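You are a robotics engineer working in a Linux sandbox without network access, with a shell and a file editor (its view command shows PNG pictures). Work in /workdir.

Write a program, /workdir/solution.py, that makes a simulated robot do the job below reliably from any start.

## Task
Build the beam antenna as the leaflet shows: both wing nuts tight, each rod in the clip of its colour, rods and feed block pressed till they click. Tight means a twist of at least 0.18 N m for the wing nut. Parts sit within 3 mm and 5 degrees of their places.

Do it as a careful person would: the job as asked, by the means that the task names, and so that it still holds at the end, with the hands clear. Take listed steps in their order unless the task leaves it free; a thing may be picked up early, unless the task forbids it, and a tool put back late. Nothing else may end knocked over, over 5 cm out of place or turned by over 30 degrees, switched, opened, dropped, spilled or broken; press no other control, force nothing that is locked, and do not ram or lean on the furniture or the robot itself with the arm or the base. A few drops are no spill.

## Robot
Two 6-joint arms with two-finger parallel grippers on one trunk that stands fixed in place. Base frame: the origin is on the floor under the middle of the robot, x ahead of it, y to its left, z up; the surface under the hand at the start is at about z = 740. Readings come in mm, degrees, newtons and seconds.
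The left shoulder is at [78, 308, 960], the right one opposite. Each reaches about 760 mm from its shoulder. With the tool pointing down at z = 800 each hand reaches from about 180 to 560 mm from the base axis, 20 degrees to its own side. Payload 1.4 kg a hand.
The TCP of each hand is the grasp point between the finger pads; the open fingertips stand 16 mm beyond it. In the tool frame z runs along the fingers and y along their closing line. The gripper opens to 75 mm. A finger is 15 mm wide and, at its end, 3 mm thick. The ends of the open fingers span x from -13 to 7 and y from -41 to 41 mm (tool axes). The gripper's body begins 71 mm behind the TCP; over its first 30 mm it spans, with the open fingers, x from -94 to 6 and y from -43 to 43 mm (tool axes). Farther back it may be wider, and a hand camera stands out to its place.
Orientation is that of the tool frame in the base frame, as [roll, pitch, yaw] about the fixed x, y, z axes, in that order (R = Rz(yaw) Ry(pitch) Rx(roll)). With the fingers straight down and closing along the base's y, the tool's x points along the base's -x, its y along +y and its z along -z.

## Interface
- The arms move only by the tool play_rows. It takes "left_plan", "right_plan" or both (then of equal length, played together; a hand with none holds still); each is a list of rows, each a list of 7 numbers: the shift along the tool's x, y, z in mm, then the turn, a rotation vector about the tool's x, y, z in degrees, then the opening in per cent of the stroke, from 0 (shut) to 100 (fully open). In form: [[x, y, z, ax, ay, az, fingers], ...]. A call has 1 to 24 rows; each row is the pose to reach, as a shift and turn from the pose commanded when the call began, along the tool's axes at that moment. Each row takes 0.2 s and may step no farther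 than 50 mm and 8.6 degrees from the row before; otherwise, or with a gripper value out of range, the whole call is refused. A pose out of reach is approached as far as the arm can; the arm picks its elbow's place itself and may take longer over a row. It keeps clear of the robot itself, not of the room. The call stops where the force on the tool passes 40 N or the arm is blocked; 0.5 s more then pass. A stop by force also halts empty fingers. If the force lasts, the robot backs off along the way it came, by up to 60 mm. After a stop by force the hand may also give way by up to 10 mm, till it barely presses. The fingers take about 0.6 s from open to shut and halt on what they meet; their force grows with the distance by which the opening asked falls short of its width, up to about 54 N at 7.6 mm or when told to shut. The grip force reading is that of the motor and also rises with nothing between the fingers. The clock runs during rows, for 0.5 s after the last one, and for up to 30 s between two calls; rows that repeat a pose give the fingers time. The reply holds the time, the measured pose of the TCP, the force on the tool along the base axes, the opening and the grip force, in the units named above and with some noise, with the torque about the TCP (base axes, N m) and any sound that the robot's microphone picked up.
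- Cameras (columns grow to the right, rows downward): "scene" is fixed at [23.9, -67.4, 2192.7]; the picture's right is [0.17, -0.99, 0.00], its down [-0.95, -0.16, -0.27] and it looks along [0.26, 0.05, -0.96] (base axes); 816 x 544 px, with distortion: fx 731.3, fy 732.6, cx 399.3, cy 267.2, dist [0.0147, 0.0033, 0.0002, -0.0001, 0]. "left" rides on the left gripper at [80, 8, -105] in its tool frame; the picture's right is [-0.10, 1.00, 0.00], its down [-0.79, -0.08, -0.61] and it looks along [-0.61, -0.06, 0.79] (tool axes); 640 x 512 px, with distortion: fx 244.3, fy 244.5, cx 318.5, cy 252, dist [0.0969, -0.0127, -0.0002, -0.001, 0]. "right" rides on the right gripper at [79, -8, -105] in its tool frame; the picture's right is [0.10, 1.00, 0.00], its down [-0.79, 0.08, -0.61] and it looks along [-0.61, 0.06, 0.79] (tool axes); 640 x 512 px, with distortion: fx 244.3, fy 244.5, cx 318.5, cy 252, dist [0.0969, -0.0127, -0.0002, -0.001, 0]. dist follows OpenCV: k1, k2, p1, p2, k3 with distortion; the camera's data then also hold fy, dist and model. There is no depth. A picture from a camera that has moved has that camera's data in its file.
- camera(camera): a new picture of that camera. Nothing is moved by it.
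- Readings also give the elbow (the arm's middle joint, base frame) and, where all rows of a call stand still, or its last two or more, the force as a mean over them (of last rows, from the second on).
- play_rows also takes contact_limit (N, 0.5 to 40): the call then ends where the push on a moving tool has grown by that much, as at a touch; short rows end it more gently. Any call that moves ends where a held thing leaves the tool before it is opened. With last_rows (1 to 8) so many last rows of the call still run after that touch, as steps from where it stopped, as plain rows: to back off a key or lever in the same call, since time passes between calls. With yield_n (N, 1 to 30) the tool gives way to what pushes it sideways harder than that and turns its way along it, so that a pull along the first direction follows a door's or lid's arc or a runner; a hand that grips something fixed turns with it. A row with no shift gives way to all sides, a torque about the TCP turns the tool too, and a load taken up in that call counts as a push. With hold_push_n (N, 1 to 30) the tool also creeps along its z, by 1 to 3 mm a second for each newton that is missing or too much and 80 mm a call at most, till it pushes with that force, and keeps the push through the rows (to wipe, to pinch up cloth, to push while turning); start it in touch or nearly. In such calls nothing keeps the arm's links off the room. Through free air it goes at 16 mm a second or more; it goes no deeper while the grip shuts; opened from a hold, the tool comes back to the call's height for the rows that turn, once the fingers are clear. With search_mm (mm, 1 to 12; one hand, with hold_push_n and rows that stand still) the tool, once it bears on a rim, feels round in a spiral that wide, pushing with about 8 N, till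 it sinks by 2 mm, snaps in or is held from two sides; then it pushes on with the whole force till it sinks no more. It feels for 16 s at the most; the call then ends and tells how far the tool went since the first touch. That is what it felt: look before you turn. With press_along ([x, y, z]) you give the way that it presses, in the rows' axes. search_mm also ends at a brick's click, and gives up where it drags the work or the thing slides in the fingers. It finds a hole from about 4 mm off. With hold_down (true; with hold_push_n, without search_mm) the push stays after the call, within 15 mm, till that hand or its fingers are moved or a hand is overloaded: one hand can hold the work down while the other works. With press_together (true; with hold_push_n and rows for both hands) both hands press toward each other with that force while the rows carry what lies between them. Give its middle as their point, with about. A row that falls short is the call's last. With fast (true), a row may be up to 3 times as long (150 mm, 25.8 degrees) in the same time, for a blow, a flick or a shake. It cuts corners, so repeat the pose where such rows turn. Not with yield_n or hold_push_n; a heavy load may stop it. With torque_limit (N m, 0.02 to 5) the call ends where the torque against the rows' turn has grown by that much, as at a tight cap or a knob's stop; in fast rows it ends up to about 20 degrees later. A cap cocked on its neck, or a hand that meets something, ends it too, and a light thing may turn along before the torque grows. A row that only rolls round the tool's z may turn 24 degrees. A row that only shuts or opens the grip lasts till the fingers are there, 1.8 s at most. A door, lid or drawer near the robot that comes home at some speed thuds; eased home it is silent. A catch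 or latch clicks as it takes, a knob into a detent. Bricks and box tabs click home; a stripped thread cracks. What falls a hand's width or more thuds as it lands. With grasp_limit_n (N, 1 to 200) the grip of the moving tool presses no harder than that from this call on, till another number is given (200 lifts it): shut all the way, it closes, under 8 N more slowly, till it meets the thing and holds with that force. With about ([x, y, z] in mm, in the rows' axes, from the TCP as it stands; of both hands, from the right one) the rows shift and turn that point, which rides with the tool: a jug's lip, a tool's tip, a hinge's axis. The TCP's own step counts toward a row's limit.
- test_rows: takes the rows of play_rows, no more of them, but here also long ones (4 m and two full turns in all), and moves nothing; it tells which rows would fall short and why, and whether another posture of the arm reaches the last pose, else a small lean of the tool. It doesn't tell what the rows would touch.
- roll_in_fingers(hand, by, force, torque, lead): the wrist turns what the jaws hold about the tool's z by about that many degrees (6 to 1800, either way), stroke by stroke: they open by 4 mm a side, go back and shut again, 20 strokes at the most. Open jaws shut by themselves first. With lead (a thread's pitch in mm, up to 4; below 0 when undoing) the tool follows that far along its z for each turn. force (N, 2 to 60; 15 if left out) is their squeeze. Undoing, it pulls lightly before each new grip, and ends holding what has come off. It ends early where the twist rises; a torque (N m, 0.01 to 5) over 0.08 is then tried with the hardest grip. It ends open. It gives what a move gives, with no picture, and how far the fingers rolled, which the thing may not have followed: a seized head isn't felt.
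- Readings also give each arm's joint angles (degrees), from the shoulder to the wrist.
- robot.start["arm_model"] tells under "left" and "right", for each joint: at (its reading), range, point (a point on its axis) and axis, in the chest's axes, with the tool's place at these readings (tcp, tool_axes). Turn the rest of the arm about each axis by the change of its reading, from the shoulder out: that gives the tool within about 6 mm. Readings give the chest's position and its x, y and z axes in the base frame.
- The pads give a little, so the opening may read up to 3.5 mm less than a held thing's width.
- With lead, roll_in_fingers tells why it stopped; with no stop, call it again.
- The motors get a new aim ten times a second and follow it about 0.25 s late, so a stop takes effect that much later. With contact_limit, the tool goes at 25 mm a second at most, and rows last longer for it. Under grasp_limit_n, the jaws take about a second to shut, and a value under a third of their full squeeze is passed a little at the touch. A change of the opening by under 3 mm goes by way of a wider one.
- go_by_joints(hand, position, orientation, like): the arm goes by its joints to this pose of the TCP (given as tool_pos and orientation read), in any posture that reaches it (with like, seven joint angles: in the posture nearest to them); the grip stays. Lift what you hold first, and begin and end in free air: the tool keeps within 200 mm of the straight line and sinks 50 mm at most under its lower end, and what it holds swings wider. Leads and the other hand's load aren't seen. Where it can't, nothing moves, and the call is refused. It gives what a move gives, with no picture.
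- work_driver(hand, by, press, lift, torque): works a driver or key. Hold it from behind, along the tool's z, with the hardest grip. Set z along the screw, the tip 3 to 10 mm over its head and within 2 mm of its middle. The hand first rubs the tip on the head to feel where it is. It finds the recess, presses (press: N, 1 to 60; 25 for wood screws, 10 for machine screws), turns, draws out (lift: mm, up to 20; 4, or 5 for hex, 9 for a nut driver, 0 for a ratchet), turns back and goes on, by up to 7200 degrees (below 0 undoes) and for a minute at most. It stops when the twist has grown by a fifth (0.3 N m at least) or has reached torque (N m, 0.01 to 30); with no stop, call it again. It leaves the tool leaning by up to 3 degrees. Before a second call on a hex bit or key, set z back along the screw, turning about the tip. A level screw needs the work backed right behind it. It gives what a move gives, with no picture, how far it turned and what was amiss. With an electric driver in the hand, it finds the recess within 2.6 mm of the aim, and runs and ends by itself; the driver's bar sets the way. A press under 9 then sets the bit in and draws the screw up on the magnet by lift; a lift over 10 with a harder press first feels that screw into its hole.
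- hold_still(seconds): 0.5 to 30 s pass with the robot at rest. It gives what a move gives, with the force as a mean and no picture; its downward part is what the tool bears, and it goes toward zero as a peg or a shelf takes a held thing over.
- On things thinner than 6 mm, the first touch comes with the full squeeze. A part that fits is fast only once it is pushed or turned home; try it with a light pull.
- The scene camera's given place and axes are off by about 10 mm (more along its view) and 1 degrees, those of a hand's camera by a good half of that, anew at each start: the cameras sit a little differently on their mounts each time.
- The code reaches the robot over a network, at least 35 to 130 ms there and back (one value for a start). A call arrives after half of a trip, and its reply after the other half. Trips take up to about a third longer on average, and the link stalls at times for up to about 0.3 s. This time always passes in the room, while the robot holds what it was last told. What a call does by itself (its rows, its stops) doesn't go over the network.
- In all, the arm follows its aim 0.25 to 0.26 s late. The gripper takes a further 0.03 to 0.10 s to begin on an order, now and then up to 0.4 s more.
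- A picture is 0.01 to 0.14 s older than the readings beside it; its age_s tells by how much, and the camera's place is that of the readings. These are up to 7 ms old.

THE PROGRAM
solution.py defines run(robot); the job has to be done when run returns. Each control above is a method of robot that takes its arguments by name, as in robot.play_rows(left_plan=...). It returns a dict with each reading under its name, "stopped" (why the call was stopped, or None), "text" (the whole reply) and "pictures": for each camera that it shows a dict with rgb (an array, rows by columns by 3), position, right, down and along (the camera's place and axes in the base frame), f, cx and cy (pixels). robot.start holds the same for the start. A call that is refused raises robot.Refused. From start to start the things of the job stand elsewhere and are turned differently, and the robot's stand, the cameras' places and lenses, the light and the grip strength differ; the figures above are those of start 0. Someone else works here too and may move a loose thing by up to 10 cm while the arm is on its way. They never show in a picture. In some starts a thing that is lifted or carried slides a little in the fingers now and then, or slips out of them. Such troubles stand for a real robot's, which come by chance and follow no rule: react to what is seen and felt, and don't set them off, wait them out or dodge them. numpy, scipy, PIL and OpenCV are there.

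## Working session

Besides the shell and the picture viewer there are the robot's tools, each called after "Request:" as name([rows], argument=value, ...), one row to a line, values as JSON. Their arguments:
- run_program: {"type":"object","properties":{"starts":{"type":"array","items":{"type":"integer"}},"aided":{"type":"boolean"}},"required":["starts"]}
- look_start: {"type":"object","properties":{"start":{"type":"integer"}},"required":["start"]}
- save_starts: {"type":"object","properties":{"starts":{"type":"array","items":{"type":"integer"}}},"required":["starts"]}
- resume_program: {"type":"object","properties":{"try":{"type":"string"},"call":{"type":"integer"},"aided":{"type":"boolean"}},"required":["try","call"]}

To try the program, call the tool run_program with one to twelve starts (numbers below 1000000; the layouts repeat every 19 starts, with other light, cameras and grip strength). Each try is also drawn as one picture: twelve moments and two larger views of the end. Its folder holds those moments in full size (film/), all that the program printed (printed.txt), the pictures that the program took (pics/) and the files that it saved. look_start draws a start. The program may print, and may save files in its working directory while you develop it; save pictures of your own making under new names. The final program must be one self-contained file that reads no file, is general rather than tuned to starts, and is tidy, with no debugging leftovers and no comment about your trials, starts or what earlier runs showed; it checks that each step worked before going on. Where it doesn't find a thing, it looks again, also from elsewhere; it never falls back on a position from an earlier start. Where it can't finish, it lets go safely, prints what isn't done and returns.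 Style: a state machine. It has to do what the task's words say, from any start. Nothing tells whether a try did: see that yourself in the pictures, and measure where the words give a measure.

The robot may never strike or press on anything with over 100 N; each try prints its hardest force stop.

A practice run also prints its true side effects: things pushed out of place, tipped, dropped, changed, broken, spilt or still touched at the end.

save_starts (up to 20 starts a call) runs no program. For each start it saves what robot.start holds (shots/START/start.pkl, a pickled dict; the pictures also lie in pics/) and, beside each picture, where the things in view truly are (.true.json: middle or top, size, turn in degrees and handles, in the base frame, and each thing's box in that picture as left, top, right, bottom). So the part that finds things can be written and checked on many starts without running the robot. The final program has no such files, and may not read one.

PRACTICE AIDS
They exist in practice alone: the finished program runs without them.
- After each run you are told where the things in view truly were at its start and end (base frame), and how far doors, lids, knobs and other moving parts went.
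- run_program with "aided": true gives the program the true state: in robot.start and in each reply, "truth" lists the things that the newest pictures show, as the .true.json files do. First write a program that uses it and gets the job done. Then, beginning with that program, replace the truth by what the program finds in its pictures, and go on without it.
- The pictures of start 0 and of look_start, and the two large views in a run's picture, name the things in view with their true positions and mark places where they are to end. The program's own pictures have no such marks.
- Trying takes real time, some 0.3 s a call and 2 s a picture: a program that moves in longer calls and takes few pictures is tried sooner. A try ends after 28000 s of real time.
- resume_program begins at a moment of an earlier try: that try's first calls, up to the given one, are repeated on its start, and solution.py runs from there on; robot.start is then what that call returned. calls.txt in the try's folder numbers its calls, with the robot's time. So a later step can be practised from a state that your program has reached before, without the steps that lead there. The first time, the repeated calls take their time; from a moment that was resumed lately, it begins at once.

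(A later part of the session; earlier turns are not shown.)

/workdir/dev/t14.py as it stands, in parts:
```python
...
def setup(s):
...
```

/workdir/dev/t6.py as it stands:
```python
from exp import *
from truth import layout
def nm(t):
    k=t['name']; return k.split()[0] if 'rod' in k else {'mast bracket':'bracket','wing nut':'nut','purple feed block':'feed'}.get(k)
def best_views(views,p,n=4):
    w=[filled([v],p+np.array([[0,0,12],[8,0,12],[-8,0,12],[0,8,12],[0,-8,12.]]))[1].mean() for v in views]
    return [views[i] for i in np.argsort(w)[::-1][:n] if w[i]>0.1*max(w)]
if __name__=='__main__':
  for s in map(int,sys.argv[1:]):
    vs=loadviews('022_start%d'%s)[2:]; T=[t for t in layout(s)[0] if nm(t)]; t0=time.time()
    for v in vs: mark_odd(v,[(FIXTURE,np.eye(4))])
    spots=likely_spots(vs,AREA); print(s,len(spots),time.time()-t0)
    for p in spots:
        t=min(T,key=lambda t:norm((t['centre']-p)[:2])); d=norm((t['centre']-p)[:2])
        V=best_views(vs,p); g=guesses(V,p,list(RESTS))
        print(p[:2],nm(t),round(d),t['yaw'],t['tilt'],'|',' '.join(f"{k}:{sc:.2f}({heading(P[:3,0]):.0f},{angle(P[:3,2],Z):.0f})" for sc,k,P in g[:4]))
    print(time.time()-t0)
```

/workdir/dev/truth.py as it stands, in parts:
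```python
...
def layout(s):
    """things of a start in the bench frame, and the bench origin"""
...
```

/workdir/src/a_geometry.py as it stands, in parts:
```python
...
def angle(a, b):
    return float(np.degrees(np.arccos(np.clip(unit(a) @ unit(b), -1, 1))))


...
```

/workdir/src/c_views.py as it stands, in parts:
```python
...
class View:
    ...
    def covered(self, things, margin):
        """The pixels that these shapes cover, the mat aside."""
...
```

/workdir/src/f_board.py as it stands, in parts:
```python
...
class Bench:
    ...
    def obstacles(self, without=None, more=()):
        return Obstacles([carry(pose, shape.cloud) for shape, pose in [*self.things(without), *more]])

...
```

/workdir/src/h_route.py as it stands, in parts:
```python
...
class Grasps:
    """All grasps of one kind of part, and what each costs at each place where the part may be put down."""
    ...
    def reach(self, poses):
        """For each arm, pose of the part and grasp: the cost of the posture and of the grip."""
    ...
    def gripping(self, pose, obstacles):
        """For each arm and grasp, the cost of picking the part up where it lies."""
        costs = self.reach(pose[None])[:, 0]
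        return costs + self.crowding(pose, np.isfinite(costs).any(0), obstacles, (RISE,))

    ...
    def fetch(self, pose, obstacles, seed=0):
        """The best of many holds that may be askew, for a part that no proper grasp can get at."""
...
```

```bash
cd /workdir; cat src/a_geometry.py src/d_things.py; cat dev/t18.py; cat dev/exp.py dev/load.py
```

```text
"""Builds the beam antenna of the leaflet with a two-armed robot.

Lengths are in mm and angles in degrees; a pose is a 4 x 4 matrix in the base frame.
"""
import collections
import copy
import dataclasses
import enum
import functools
import itertools

import cv2
import numpy as np
from scipy.spatial import ConvexHull, cKDTree
from scipy.spatial.transform import Rotation

cv2.setNumThreads(1)

# ---------------------------------------------------------------------------- poses

X, Y, Z = np.eye(3)
DOWN = np.diag([-1.0, 1, -1, 1])


def unit(v):
    return v / np.maximum(np.linalg.norm(v, axis=-1, keepdims=True), 1e-9)


def norm(v):
    return float(np.linalg.norm(v))


def cross(a, b):
    return a[..., [1, 2, 0]] * b[..., [2, 0, 1]] - a[..., [2, 0, 1]] * b[..., [1, 2, 0]]


def turn(vector, about=None):
    """The turn by a rotation vector, about the origin or a point."""
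    T = np.eye(4)
    T[:3, :3] = cv2.Rodrigues(np.radians(np.array(vector, float)))[0]
    if about is not None:
        T[:3, 3] = about - T[:3, :3] @ about
    return T


def shift(*v):
    T = np.eye(4)
    T[:3, 3] = v if len(v) == 3 else v[0]
    return T


def frame(x, z, origin=(0, 0, 0)):
    """The pose with this z axis and an x axis as near to x as it can be."""
    z = unit(np.array(z, float))
    y = unit(cross(z, np.array(x, float)))
    T = shift(origin)
    T[:3, :3] = np.column_stack([cross(y, z), y, z])
    return T


def inverse(T):
    out = np.eye(4)
    out[:3, :3] = T[:3, :3].T
    out[:3, 3] = -T[:3, :3].T @ T[:3, 3]
    return out


def carry(T, points):
    return np.asarray(points, float) @ T[:3, :3].T + T[:3, 3]


def rotvec(T):
    return np.degrees(Rotation.from_matrix(T[:3, :3]).as_rotvec())


def angle(a, b):
    return float(np.degrees(np.arccos(np.clip(unit(a) @ unit(b), -1, 1))))


def heading(v):
    return float(np.degrees(np.arctan2(v[1], v[0])))


def difference(A, B):
    """The shift and the turn (base axes) that take pose B to pose A."""
    return np.r_[A[:3, 3] - B[:3, 3], rotvec(A @ inverse(B))]


def nudge(T, step):
    """Pose T shifted and turned about its own origin: the reverse of difference."""
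    return shift(step[:3]) @ turn(step[3:], T[:3, 3]) @ T


def blend(A, B, share):
    return nudge(A, share * difference(B, A))


def ease(share):
    share = np.clip(share, 0, 1)
    return share * share * (3 - 2 * share)


# ---------------------------------------------------------------------------- the kit and the hand

TABLE, MAT, BOOM_TOP, CLIP_TOP, STUD_TOP = 740.0, 752.0, 785.7, 794.0, 797.2
MAT_LOW, MAT_HIGH = np.array([-195.0, -430.0]), np.array([145.0, 430.0])
STUDS = (218.0, 160.0)
CLIPS = {"black": 116, "white": 64, "brown": 22, "red": -22, "orange": -68, "yellow": -116, "green": -166, "blue": -218}
LENGTHS = {"black": 176, "white": 164, "brown": 154, "red": 150, "orange": 146, "yellow": 142, "green": 138,
           "blue": 134}
HOLDERS = list(itertools.product((-130, -60, 10, 80), (-338, 338)))
STROKE = 75.0


def board_shape():
    """The work board with its cradle, holders, rails and pegs."""
    shape = Shape(2.5)
    for side in (-1, 1):
        for y in (189, 0, -191):
            shape.box((side * 16.3 - 5.4, y - 9, MAT), (side * 16.3 + 5.4, y + 9, 777.5), 0.8)
        shape.box((-14.6, side * 240.45 - 3.05, MAT), (14.6, side * 240.45 + 3.05, 777.1), 0.8)
    for place in HOLDERS:
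        shape.socket(place, (11.15, 12.1), (6.8, 7.8), MAT, 763.5)
    shape.socket((-143, -140), (11.2, 9.2), (6.8, 4.7), MAT, 763.6)
    for y in (158, 122):
        shape.box((-165, y - 5, MAT), (-121, y + 5, 765.3), 0.8)
    for y in (35, -40):
        shape.cylinder((-143, y, MAT), (-143, y, 759.8), 2.2, (False, True))
    shape.spacing = 8
    shape.box([*MAT_LOW, TABLE], [*MAT_HIGH, MAT], foot=False)
    return shape.done()


def boom_shape():
    shape = Shape(2.5)
    shape.box((-9.6, -234.3, 765.7), (9.6, 234.3, BOOM_TOP))
    for y in CLIPS.values():
        shape.socket((0, y), (10.15, 9.2), (7.05, 6.0), BOOM_TOP, 794.3)
        shape.box((-10.15, y - 9.2, 771.8), (10.15, y + 9.2, BOOM_TOP), edges=False)
        for side in (-1, 1):
            shape.edge((side * 10.15, y - 9.2, 771.8), (side * 10.15, y + 9.2, 771.8), side * X, -Z)
            for end in (-1, 1):
                corner = np.array([side * 10.15, y + end * 9.2, 0])
                shape.edge(corner + 771.8 * Z, corner + BOOM_TOP * Z, side * X, end * Y)
    for y in STUDS:
        shape.cylinder((0, y, BOOM_TOP), (0, y, STUD_TOP), 2.6, (False, True))
    return shape.done()


def rod_shape(colour):
    """A rod along y, on its plug."""
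    shape = Shape(1.5)
    shape.box((-10, -14, 8), (10, 14, 23.8), 1.2)
    shape.box((-5.9, -6.9, 0), (5.9, 6.9, 8.5))
    if colour == "white":
        shape.socket((0, 0), (6.9, 8.95), (5.2, 7.2), 23.8, 31.8)
    shape.spacing = 3
    for side in (-1, 1):
        shape.cylinder((0, side * 14, 15.8), (0, side * LENGTHS[colour] / 2, 15.8), 3, (False, True))
    return shape.done()


def feed_shape():
    shape = Shape(1.5)
    shape.box((-10, -15, 7), (10, 15, 23), 1.5)
    shape.box((-4, -6, 0), (4, 6, 7.5))
    shape.cylinder((0, 0, 23), (0, 0, 30.6), 3.2, (False, True))
    return shape.done()


def nut_shape():
    """A wing nut with its wings along x."""
    shape = Shape(1.0)
    shape.cylinder((0, 0, 0), (0, 0, 9.1), 6)
    shape.circle(9.1 * Z, Z, 3, hole=True)
    shape.circle(0 * Z, -Z, 3, hole=True)
    wing = [(5, 1.45), (9.6, 4.05), (15.9, 11.3), (15.6, 19.1), (10.8, 19.7), (5, 9.05)]
    for side in (-1, 1):
        shape.plate([(side * x, z) for x, z in wing], 1.3, range(5))
    return shape.done()


def bracket_shape():
    """The mast bracket with its holes along x."""
    shape = Shape(2.0)
    shape.box((-42, -17.9, 0), (42, 17.9, 4.2))
    for x in (-29, 29):
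        shape.circle(np.array([x, 0, 4.2]), Z, 3.7, hole=True)
        shape.circle(np.array([x, 0, 0]), -Z, 3.7, hole=True)
    shape.box((-7.3, -17, 2.5), (7.3, 17, 12), 1.5, foot=False)
    shape.spacing = 4
    for x in (-4.9, -3.3, -0.8, 0.8, 3.3, 4.9):
        shape.edge((x, -15, 12.3), (x, 15, 12.3), Z, Z)
    return shape.done()


# Cross-sections of a finger: z, front and back x, and inner and outer y from its pad.
FINGER = [(16, 5.7, -3.8, 0, 2.75), (8, 6.2, -11.2, 0, 4.15), (-2, 6, -20.7, 0.3, 5.6), (-20, 7.3, -34.7, 1.1, 9.8),
          (-38, 6.5, -44, 2.4, 18.7), (-55, 6.5, -75, 3, 24.5), (-71, 6, -94, 3, 24.5)]


def finger_rings(opening, side):
    return [np.array([(x, side * (opening / 2 + y), z)
                      for x, y in ((front, outer), (front, inner), (back, inner), (back, inner + 2))])
            for z, front, back, inner, outer in FINGER]


@functools.lru_cache(maxsize=64)
def hand_shape(opening):
    """The fingers and the gripper's body, in the tool frame."""
    shape = Shape(1.5)
    for side in (-1, 1):
        rings = finger_rings(opening, side)
        shape.edge(rings[0][0], rings[0][1], X, Z, count=2)
        shape.edge(rings[0][1], rings[0][2], -side * Y, Z)
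        for k, (a, b) in enumerate(zip(rings, rings[1:])):
            if k < 4:
                shape.edge(a[0], b[0], X, unit(side * Y + 0.5 * Z - 0.3 * X))
                shape.edge(a[1], b[1], X, -side * Y)
                shape.edge(a[2], b[2], -X, -side * Y)
            shape.solid(np.vstack([a, b]))
    shape.box((-94, -50, -105), (8, 50, -54), edges=False)
    shape.box((-80, -38, -170), (-5, 38, -100), edges=False)
    return shape.done()


@functools.lru_cache(maxsize=64)
def hand_balls(opening):
    """Balls (x, y, z, radius) that cover the hand, with more to spare the farther they are from the fingertips."""
    balls, table = [], np.array(FINGER, float)[::-1]
    for z in (14.7, 12, 9, 5.5, 1.5, -3, -8.5, -15, -23, -32, -42, -53, -65):
        front, back, inner, outer = (np.interp(z, table[:, 0], column) for column in table[:, 1:].T)
        for share in np.linspace(0, 1, int((front - back) / (3 + 0.11 * (16 - z))) + 1):
            half = np.interp(share, (0, 1), ((outer - inner) / 2, 1.2))
            x = np.interp(share, (0, 1), (front - (outer - inner) / 2, back + 1.2))
            balls += [(x, side * (opening / 2 + inner + half), z, half + 0.05 * (16 - z)) for side in (-1, 1)]
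    balls += [(x, y, -83, 15) for x in (-84, -64, -44, -24, -4) for y in (-33, -16, 0, 16, 33)]
    balls += [(0, y, -62, 11) for y in (-36, -18, 0, 18, 36)]
    balls += [(85, y, -112, 15) for y in (-8, 8)] + [(x, 0, -115, 11) for x in (5, 20, 35, 50, 65)]
    balls += [(-44, 0, z, radius) for z, radius in ((-115, 38), (-150, 42), (-190, 48), (-230, 48))]
    return np.array(balls)


BOARD, BOOM = board_shape(), boom_shape()
FIXTURE = joined([(BOARD, np.eye(4)), (BOOM, np.eye(4))])
SHAPES = {**{colour: rod_shape(colour) for colour in CLIPS}, "feed": feed_shape(), "nut": nut_shape(),
          "bracket": bracket_shape()}
from t14 import *
def sim(bench,arms,G,n,coming=(),away=None):
    out=''
    for hop in range(4):
        r=Route(G[kind_of(n)],bench,n,coming,away); p=r.pick()
        if not np.isfinite(p.cost): return out+'!pick',False
        fetch=p.before is not p.after and not np.allclose(p.before,p.after) or p.width<7
        out+=f"{p.cost:.1f}{p.arm.side[0]}{'F' if fetch else ''}{p.width:.0f}/{tilts(bench.loose[n]@p.before):.0f}"
        p.arm.opening=p.width-1; d=r.destination(p.arm,inverse(p.after),.4+hop*.7)
        if d is None: return out+'!dest',False
        if d[1]: return out+f">{tilts(d[0]@p.after):.0f}",True
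        P=d[0]; k=kind_of(n); best=min((T for _,f,T in other_ways(k,P)),key=lambda T:norm(rotvec(T@inverse(P))))
        bench.loose[n]=best; out+=f"@{P[0,3]:.0f},{P[1,3]:.0f}{'s' if best[2,2]<.5 else ''} "
        if coming or away is not None: return out,True
    return out+'!loop',False
if __name__=='__main__':
  for s in map(int,sys.argv[1:]):
    bench,arms=setup(s); t0=time.time(); G={k:Grasps(k,arms) for k in RESTS}; out=[]
    for i,n in enumerate(ORDER):
        for j,o in enumerate(ORDER[i+1:],i+1):
            P=bench.loose[o]
            if i and norm((P-bench.boom@seats(n)[0])[:2,3])>280: continue
            g=G[kind_of(o)]; now=g.gripping(P,bench.obstacles(o)).min(); ob=bench.obstacles(o,upcoming(bench,[n])); then=g.gripping(P,ob).min()+(np.inf if covered(o,P,ob) else 0)
            if then>2 or then>now+.8: out.append(f"[{o}:{now:.1f}>{then:.1f} {sim(bench,arms,G,o,ORDER[i:j])[0]}]")
        o,ok=sim(bench,arms,G,n)
        if not ok or '@' in o or float(o[:3])>1.5: out.append(f"{n}:{o}")
        bench.mount(n,seats(n)[0]@shift(0,0,-6.2*('nut' in n)))
    print(s,round(time.time()-t0),*out,flush=True)
"""harness for experiments"""
from load import *
import traceback
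class Rec:
    """records the calls"""
    def __init__(s,robot): s.r=robot; s.start=robot.start; s.Refused=robot.Refused; s.n=0; s.f=open('log.txt','w'); s.calls=[]; s.truth=robot.start.get('truth'); s.t=0
    def __getattr__(s,name):
        def call(**k):
            r=getattr(s.r,name)(**k); s.n+=1; s.t=r.get('t',s.t)
            if r.get('truth'): s.truth=r['truth']
            s.calls.append((name,k,{a:b for a,b in r.items() if a!='pictures'})); return r
        return call
    def log(s,*a): print(f'[{s.n} {s.t}]',*a,file=s.f,flush=True)
    def save(s): pickle.dump(s.calls,open('calls.pkl','wb'))
def down(p,yaw=0,tilt=0,side=0): return shift(p)@turn(yaw*Z)@turn(-tilt*Y)@turn(side*X)@np.diag([-1.,1,-1,1])
def pack(v):
    return dict(png=cv2.imencode('.png',v.rgb)[1],lens=v.lens,dist=v.dist,pose=v.pose,blind=np.packbits(v.blind),**{k:getattr(v,k) for k in('found','tool','surprise','note','doubt') if hasattr(v,k)})
def unpack(d):
    v=View.__new__(View); v.__dict__.update(d); v.rgb=cv2.imdecode(d['png'],1); v.blind=np.unpackbits(d['blind']).reshape(v.rgb.shape[:2])>0; v.tones=cv2.GaussianBlur(v.rgb,(0,0),.6); v.odd=None; return v
def loadviews(run):
    out=[]
    with open(f'/workdir/runs/{run}/views.pkl','rb') as f:
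        while True:
            try: out.append(unpack(pickle.load(f)))
            except EOFError: return out
def keep(v,note=None):
    v.note=note
    with open('views.pkl','ab') as f: pickle.dump(pack(v),f)
    return v
def wrapper(f):
    def run(robot):
        R=Rec(robot)
        try: f(R)
        except Exception: R.log(traceback.format_exc()); print(traceback.format_exc()[-600:])
        R.save(); print('cpu',round(time.process_time()),'t',R.t)
    return run
def checkpoint(R,name,arms,**more):
    rob={h:a.robot for h,a in arms.items()}
    for a in arms.values(): a.robot=None; a.reply={k:v for k,v in a.reply.items() if k!='pictures'}
    pickle.dump((R.n,arms,more),open(f'/workdir/dev/cp_{name}.pkl','wb')); print('checkpoint',name,R.n)
    for h,a in arms.items(): a.robot=rob[h]
def restore(R,name):
    n,arms,more=pickle.load(open(f'/workdir/dev/cp_{name}.pkl','rb')); R.n=n
    for a in arms.values(): a.robot=R
    return arms,more
def things(R):
    """bench poses (upright parts) from the truth"""
    T={}
    for t in R.start['truth']: T.setdefault(t['name'],[]).append(t)
    b=np.array(T['antenna boom'][0]['centre'])*[1,1,0]; out={}
    for k,L in T.items():
        n=k.split()[0] if 'rod' in k else {'mast bracket':'bracket','wing nut':'nut','purple feed block':'feed'}.get(k)
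        for i,t in enumerate(L):
            if n: out[n+(str(i) if n=='nut' else '')]=shift(np.array(t['centre'])-b)@turn(t['yaw']*Z)@shift(0,0,-t['size'][2]/2)
    return out,b
def tell(R,name,b):
    return [((np.array(t['centre'])-b).tolist(),t['yaw'],t['tilt']) for t in R.truth if name in t['name']]
def said(r): return {k:v for k,v in r.items() if not k.startswith(('left_','right_','chest','truth','text','pictures','left joints','right joints'))}
def grasp(c,closing,tilt,depth):
    """tool pose in the part frame"""
    y=np.array(closing,float); T=frame(cross(y,-Z),-Z,c)
    return T@turn(tilt*Y*-1)@shift(0,0,depth-16)
def lifted(a,goal,lift=12,pace=.8,**k):
    q=a.solve(goal)[0]; s=np.linspace(0,1,30)[1:,None]
    a.travel(a.joints+(q-a.joints)*(s*s*(3-2*s))+np.sin(np.pi*s)*[0,-lift,lift/3,0,0,0],pace,**k)
def pick(R,a,shape,P,G,width,others=()):
    lifted(a,P@G@shift(0,0,-45),opening=width+18,rest=2)
    v=keep(a.look(),'pre'); P2,f,_=fit(shape,P,[v],[4,4,.5,1,1,5],(10,6,3,2)); R.log('seen',round(f,2),difference(P2,P)); P=P2
    a.slide(P@G,.35); off=a.settle(P@G,1.,3,height=1.2); R.log('at',off)
    a.grip(0,4); R.log('grip',a.opening,a.reply[a.side+'_finger_force'],a.force)
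    H=inverse(a.pose)@P; H=shift(0,-carry(H,G[:3,3]+G[:3,2]*16)[1],0)@H
    a.slide(shift(0,0,45)@a.pose,.4,rest=2)
    return inhand(R,a,shape,H)[0]
def inhand(R,a,shape,H,note='held',scene=FIXTURE):
    v=a.look(scene,held=(shape,H)); blind=v.blind; hide_hand(v,v.tool,a.opening,1)
    pose=v.pose; v.pose=a.calibration.mount
    H2,f,I=fit(shape,H,[v],[2,.5,1.5,1,4,1.5],(6,4,2,2)); v.pose=pose; R.log('in hand',round(f,2),difference(H2@shift(shape.middle),H@shift(shape.middle)),'fixture',round(v.found,2),v.surprise)
    keep(v,(note,H2)); return H2,v
def boomfit(R,v,B,others,shape=BOOM):
    B2,f,I=fit(shape,B,[v],[1,1.5,.3,.1,.3,.2],(4,2,2),others,pivot=v.tool[:3,3]); R.log('boom',round(f,2),carry(B2,v.tool[:3,3])-v.tool[:3,3]); return B2
import os
os.environ.setdefault('OPENBLAS_NUM_THREADS','1')
import glob as _g, pickle, json, time, sys
LOG=[None]
def note(*a):
    if LOG[0]: LOG[0](*[round(float(x),2) if isinstance(x,(float,np.floating)) else x for x in a])
for _f in sorted(_g.glob('/workdir/src/*.py')): exec(compile(open(_f).read(),_f,'exec'))
np.set_printoptions(precision=2,suppress=True,linewidth=170)
from mont import mont
def draw(view,items,scale=2,crop=None,others=(),gain=1.0):
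    im=cv2.cvtColor(view.rgb,cv2.COLOR_RGB2BGR)
    if gain!=1: im=(255*(im/255.)**(1/gain)).astype(np.uint8)
    x0,y0,x1,y1=crop or (0,0,im.shape[1],im.shape[0])
    im=cv2.warpAffine(im,np.array([[scale,0,-x0*scale+(scale-1)/2],[0,scale,-y0*scale+(scale-1)/2]],float),(int((x1-x0)*scale),int((y1-y0)*scale)),flags=cv2.INTER_CUBIC)
    for k,(s,T) in enumerate(items):
        i=view.visible(s,T,[o for o in list(items)+list(others) if o[1] is not T])
        P=carry(T,s.outline(carry(inverse(T),view.pose[:3,3]))[0][i])
        for u,v in (view.pixels(P)-[x0,y0]+.5)*scale-.5:
            cv2.circle(im,(int(u*8),int(v*8)),7,[(255,0,255),(0,255,0),(0,255,255),(0,0,255),(255,255,0)][k%5],-1,cv2.LINE_AA,3)
    return im
def around(view,p,r=50):
    u,v=view.pixels(np.array([p],float))[0]; return (int(u)-r,int(v)-r,int(u)+r,int(v)+r)
def logviews(run):
    log=pickle.load(open(f'/workdir/runs/{run}/log.pkl','rb')); out=[]; last=None
    for n,r in log:
        if n=='pic':
            for c,p in r['pictures'].items():
                v=View(p); v.hand=c; v.reading=last; v.given=v.pose.copy(); out.append(v)
        elif 'left_tool_pos' in r: last=r
    return out
```

```bash
cd /workdir; sed -n 278,300p src/i_job.py; cd dev; (timeout 560 python t18.py 0 1 2 3 4 5 6 7 8 9 > /tmp/a.txt 2>&1 &) ; timeout 560 python t18.py 10 11 12 13 14 15 16 17 18 > /tmp/b.txt 2>&1; sleep 10; cat /tmp/a.txt /tmp/b.txt
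```

```text
            pose = bench.loose.pop(name)
            helps = Route(self.grasps[kind_of(todo[0])], bench, todo[0]).pick().cost < np.inf
            bench.loose[name] = pose
            if helps and self.take_on(Route(self.grasps[kind_of(name)], bench, name, todo[:todo.index(name)], pose)):
                return State.PICK
        if self.again(("stuck", todo[0]), 2):
            return self.lose(todo[0], ends[0][:3, 3])
        return self.give_up(f"the {todo[0]} lies where no hand can get at it")

    def endangered(self, name, first):
        """Whether a part is hard to get at, or will be once another one is on the boom."""
        bench, grasps, pose = self.bench, self.grasps[kind_of(name)], self.bench.loose[name]
        if bench.mounted and norm((pose - bench.boom @ seats(first)[0])[:2, 3]) > 280:
            return False
        later = bench.obstacles(name, upcoming(bench, [first]))
        cost = np.inf if covered(name, pose, later) else grasps.gripping(pose, later).min()
        return cost > 2 or cost > 0.8 and cost > grasps.gripping(pose, bench.obstacles(name)).min() + 0.8

    def take_on(self, route):
        self.route, self.name, self.plan = route, route.name, route.pick(self.shunned[route.name])
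        note("plan", self.name, self.plan.cost, self.plan.arm and self.plan.arm.side, self.plan.width, self.plan.opening, route.early, self.plan.arm and tilts(self.bench.loose[self.name] @ self.plan.before))
        return self.plan.cost < np.inf

0 6 yellow:1.7r28/20>20 green:1.0l20/10@-152,-86 0.0r20/0>0
1 7 [brown:inf>inf 3.0lF6/44@-74,-43 ] red:2.5r28/51>40 orange:1.2l20/0@-173,194 0.2r20/20>20 green:1.1l20/0@-173,194 0.0r20/10>10 blue:1.7r28/20>20
2 14 [orange:2.7>2.7 3.5lF6/30@-158,253s ] nut 1:1.3r32/10@-146,80 0.2l32/20>20 brown:2.2l28/20@-175,48 0.4r20/10>10 orange:2.5l28/50@-127,261 0.0r20/0>0 yellow:1.9r28/30>30
3 8 nut 1:1.4r32/20@-91,53 0.0l32/0>0 green:1.0l20/0@-126,201 0.0r20/0>0
4 9 [nut 1:inf>inf 3.6lF3/34@-66,47 ] orange:1.8l28/0@-177,63 0.2r20/20>20 yellow:2.2r28/40>40 green:1.3l20/20@-177,63 0.2r20/20>20
5 8 feed:1.1r20/10@-175,-84 0.0l20/10>10 green:1.0l20/0@-154,-72 0.0r20/0>0
6 15 red:4.9r28/11@-155,-310s 2.5l28/50@-154,-72 0.0l20/0>0 orange:5.8l28/31@-136,-175s 2.5r28/50@-156,-266 0.0l20/10>10
7 13 black:4.1l28/2@-133,10s 2.5r28/50@-154,67 0.0l20/0>0 brown:4.6l28/22@-157,13s 2.9r28/50>40 yellow:1.7r28/20>20 green:1.0l20/0@-165,14 0.0r20/0>0
8 7 nut 2:2.1l12/30>30 white:2.3r28/10@-68,-51 0.0r20/0>0 red:1.9r28/30>30 green:2.4r28/51>40 blue:4.0r28/1@-135,-255s 2.4r28/50>40
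10 17 [nut 1:inf>inf !pick] nut 1:!pick white:4.5r28/32@-136,-111s 2.5l28/50@-166,-82 0.0l20/0>0 feed:1.0r20/0@-74,-43 0.0l20/10>10 brown:4.6l28/2@-141,-92s 2.9l28/50@-87,268 0.4l20/10>10 yellow:4.7r28/19@-165,-89s 2.3r28/50>40
11 6 green:1.0l20/10@-116,16 0.0r20/0>0
12 8 [nut 2:3.4>3.4 2.9lF3/29@-125,225 ] black:2.8l28/40>40 green:1.6r20/50>50
13 9 [brown:0.6>inf 2.5l20/40@-105,233 ] nut 2:1.8r32/40@-175,-84 0.1l32/10>10 white:1.2r20/0@-173,-208 0.2l20/20>20 yellow:2.3r28/40>40 green:1.8l28/10@-154,-72 0.2r20/20>20
14 8 brown:2.9l28/40@-74,-43 0.7r20/40>40 blue:2.3r28/30>30
15 12 [yellow:inf>inf 2.6rF6/19@-142,-72s ] nut 2:3.2l32/0@-47,64s 1.3l32/40>50 brown:1.9l28/30>30 yellow:2.3r28/50>40 green:2.5l28/49@-143,-1 0.0r20/0>0
16 8 [nut 2:inf>inf 3.1rF3/38@-125,225 ] [brown:inf>inf 2.8lF6/35@-171,55 ] [orange:0.0>inf 1.2l20/10@-173,194 ] green:1.1l20/0@-173,194 0.0r20/10>10
17 8 [feed:0.8>inf 2.2l20/40@-78,25 ] brown:3.0l28/30@-165,14 0.4r20/10>10 red:1.7r28/20>20 green:1.4l20/30@-102,201 0.0r20/0>0 blue:2.6r28/50@-156,-266 0.0r20/0>0
18 9 nut 1:2.2r12/12@-146,80 0.2l32/20>20 [green:0.9>inf 3.0l28/40@-174,-224 ] white:2.3r28/30@-132,65 0.4l20/30>30 orange:1.2l20/0@-177,63 0.2r20/20>20
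```

```bash
cd /workdir; tail -1 /tmp/a.txt; cat dev/t14.py | head -40; cat dev/truth.py
```

```text
9 12 nut 1:2.3l12/30>30 black:4.1l28/8@-142,-72s 2.5r28/50@-95,-24 0.0l20/10>10 feed:1.1r20/0@-175,-84 0.1l20/10>10 red:1.9r28/30>30 orange:4.1l28/1@-113,252s 2.4r28/50>40 [blue:0.2>inf 1.4r20/30@-156,-266 ]
from t6 import *
class Fake:
    def __init__(s,k): s.start=pickle.load(open(f'/workdir/shots/{k}/start.pkl','rb'))
def setup(s):
    T,b=layout(s); bench=Bench(); R=Fake(s); arms=[Arm(R,h,bench) for h in('left','right')]
    for a in arms: a.calibration=Calibration(a.chain,shift(-b),a.mount)
    f=f'/workdir/dev/found{s}.pkl'
    if os.path.exists(f'/workdir/runs/022_start{s}') and not os.path.exists(f):
        vs=loadviews('022_start%d'%s)[2:]
        for v in vs: v.odd=None
        pickle.dump({n:r.pose for n,r in find_parts(vs,ORDER,Bench())[0].items() if r.score>.55},open(f,'wb'))
    F=pickle.load(open(f,'rb')) if os.path.exists(f) else {}
    k=0
    for t in T:
        n=nm(t)
        if not n: continue
        P=shift(t['centre'])@turn(t['yaw']*Z)@shift(-shape_of(n).middle)
        if t['tilt']>3:
            c=[Q for m,Q in F.items() if m.split()[0]==n and norm(carry(Q,shape_of(n).middle)-t['centre'])<4 and abs(angle(Q[:3,2],Z)-t['tilt'])<9]
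            P=c[0] if c else laid(kind_of(n),P@turn(t['tilt']*Y,shape_of(n).middle))
        if n=='nut': k+=1; n=f'nut {k}'
        bench.loose[n]=P
    return bench,arms
if __name__=='__main__':
  for s in map(int,sys.argv[1:]):
    bench,arms=setup(s); t0=time.time(); G={k:Grasps(k,arms) for k in RESTS}; out=[]
    for n in ORDER:
        r=Route(G[kind_of(n)],bench,n); c,a,g=r.first_grasp(bench.loose[n]); gr=G[kind_of(n)]
        why=''
        if not np.isfinite(c): why='!'+('R' if not np.isfinite(gr.reach(bench.loose[n][None])).any() else 'G' if not np.isfinite(r.gripping(bench.loose[n],r.now)).any() else 'M' if not np.isfinite(r.finish).any() else 'P')
        out.append(f"{n[:3]}:{c:.1f}{a.side[0]}{g//72}/{gr.angles[g]}{why}"+('' if r.places is None else f"[{r.checked.sum()}]"))
        bench.mount(n,seats(n)[0]@shift(0,0,-6.2*('nut' in n)))
    print(s,round(time.time()-t0),*out,flush=True)
import glob,json,numpy as np
def layout(s):
    """things of a start in the bench frame, and the bench origin"""
    T={}
    for k in (s%19,s%19+19):
        for f in glob.glob(f'/workdir/shots/{k}/pics/*.true.json'):
            for t in json.load(open(f))['things']:
                if not any(u['name']==t['name'] and np.abs(np.subtract(u['centre'],t['centre'])).max()<15 for u in T.values()): T[len(T)]=t
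    T=list(T.values()); b=np.array([t for t in T if t['name']=='antenna boom'][0]['centre'])*[1,1,0]
    return [dict(t,centre=np.array(t['centre'])-b) for t in T],b
```

```bash
cd /workdir/dev; cat > t29.py <<'E'
from t14 import *
bench,arms=setup(10); P=bench.loose['nut 1']; print(P, layout(10)[1], [a.base for a in arms])
G=Grasps('nut',arms); ob=bench.obstacles('nut 1')
print('covered',covered('nut 1',P,ob), G.gripping(P,ob).min(), np.isfinite(G.reach(P[None])).sum())
for s in range(4): p=G.fetch(P,ob,s); print(p.cost,p.width)
for n,Q in bench.loose.items(): print(n,Q[:3,3],round(angle(Q[:3,2],Z)))
E
python t29.py; ls ../runs | grep start10
```

```text
[[  -0.53    0.36   -0.76 -202.99]
 [   0.85    0.23   -0.48   68.25]
 [  -0.     -0.9    -0.43  749.51]
 [   0.      0.      0.      1.  ]] [460.  20.   0.] [array([-399.9,  280.1,  919.1]), array([-399.9, -319.9,  919.1])]
covered False inf 7
inf 0.0
5.045678658341092 31.6
inf 0.0
5.964880846381239 31.6
bracket [ -89.   -129.    752.38] 0
black [ 92.  241.  752.4] 0
white [ 164.61 -391.78  749.34] 88
brown [-158.16  349.01  762.13] 91
red [ 153.6  -262.36  742.  ] 12
orange [-114.   177.   752.4] 0
yellow [-207.38 -292.99  750.81] 91
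green [ -1.  393.  752.4] 0
blue [-121.  -234.   752.4] 0
feed [  43.  -155.   751.7] 0
nut 1 [-202.99   68.25  749.51] 115
nut 2 [ 55.   -74.   752.15] 0
005_start10
022_start10
```

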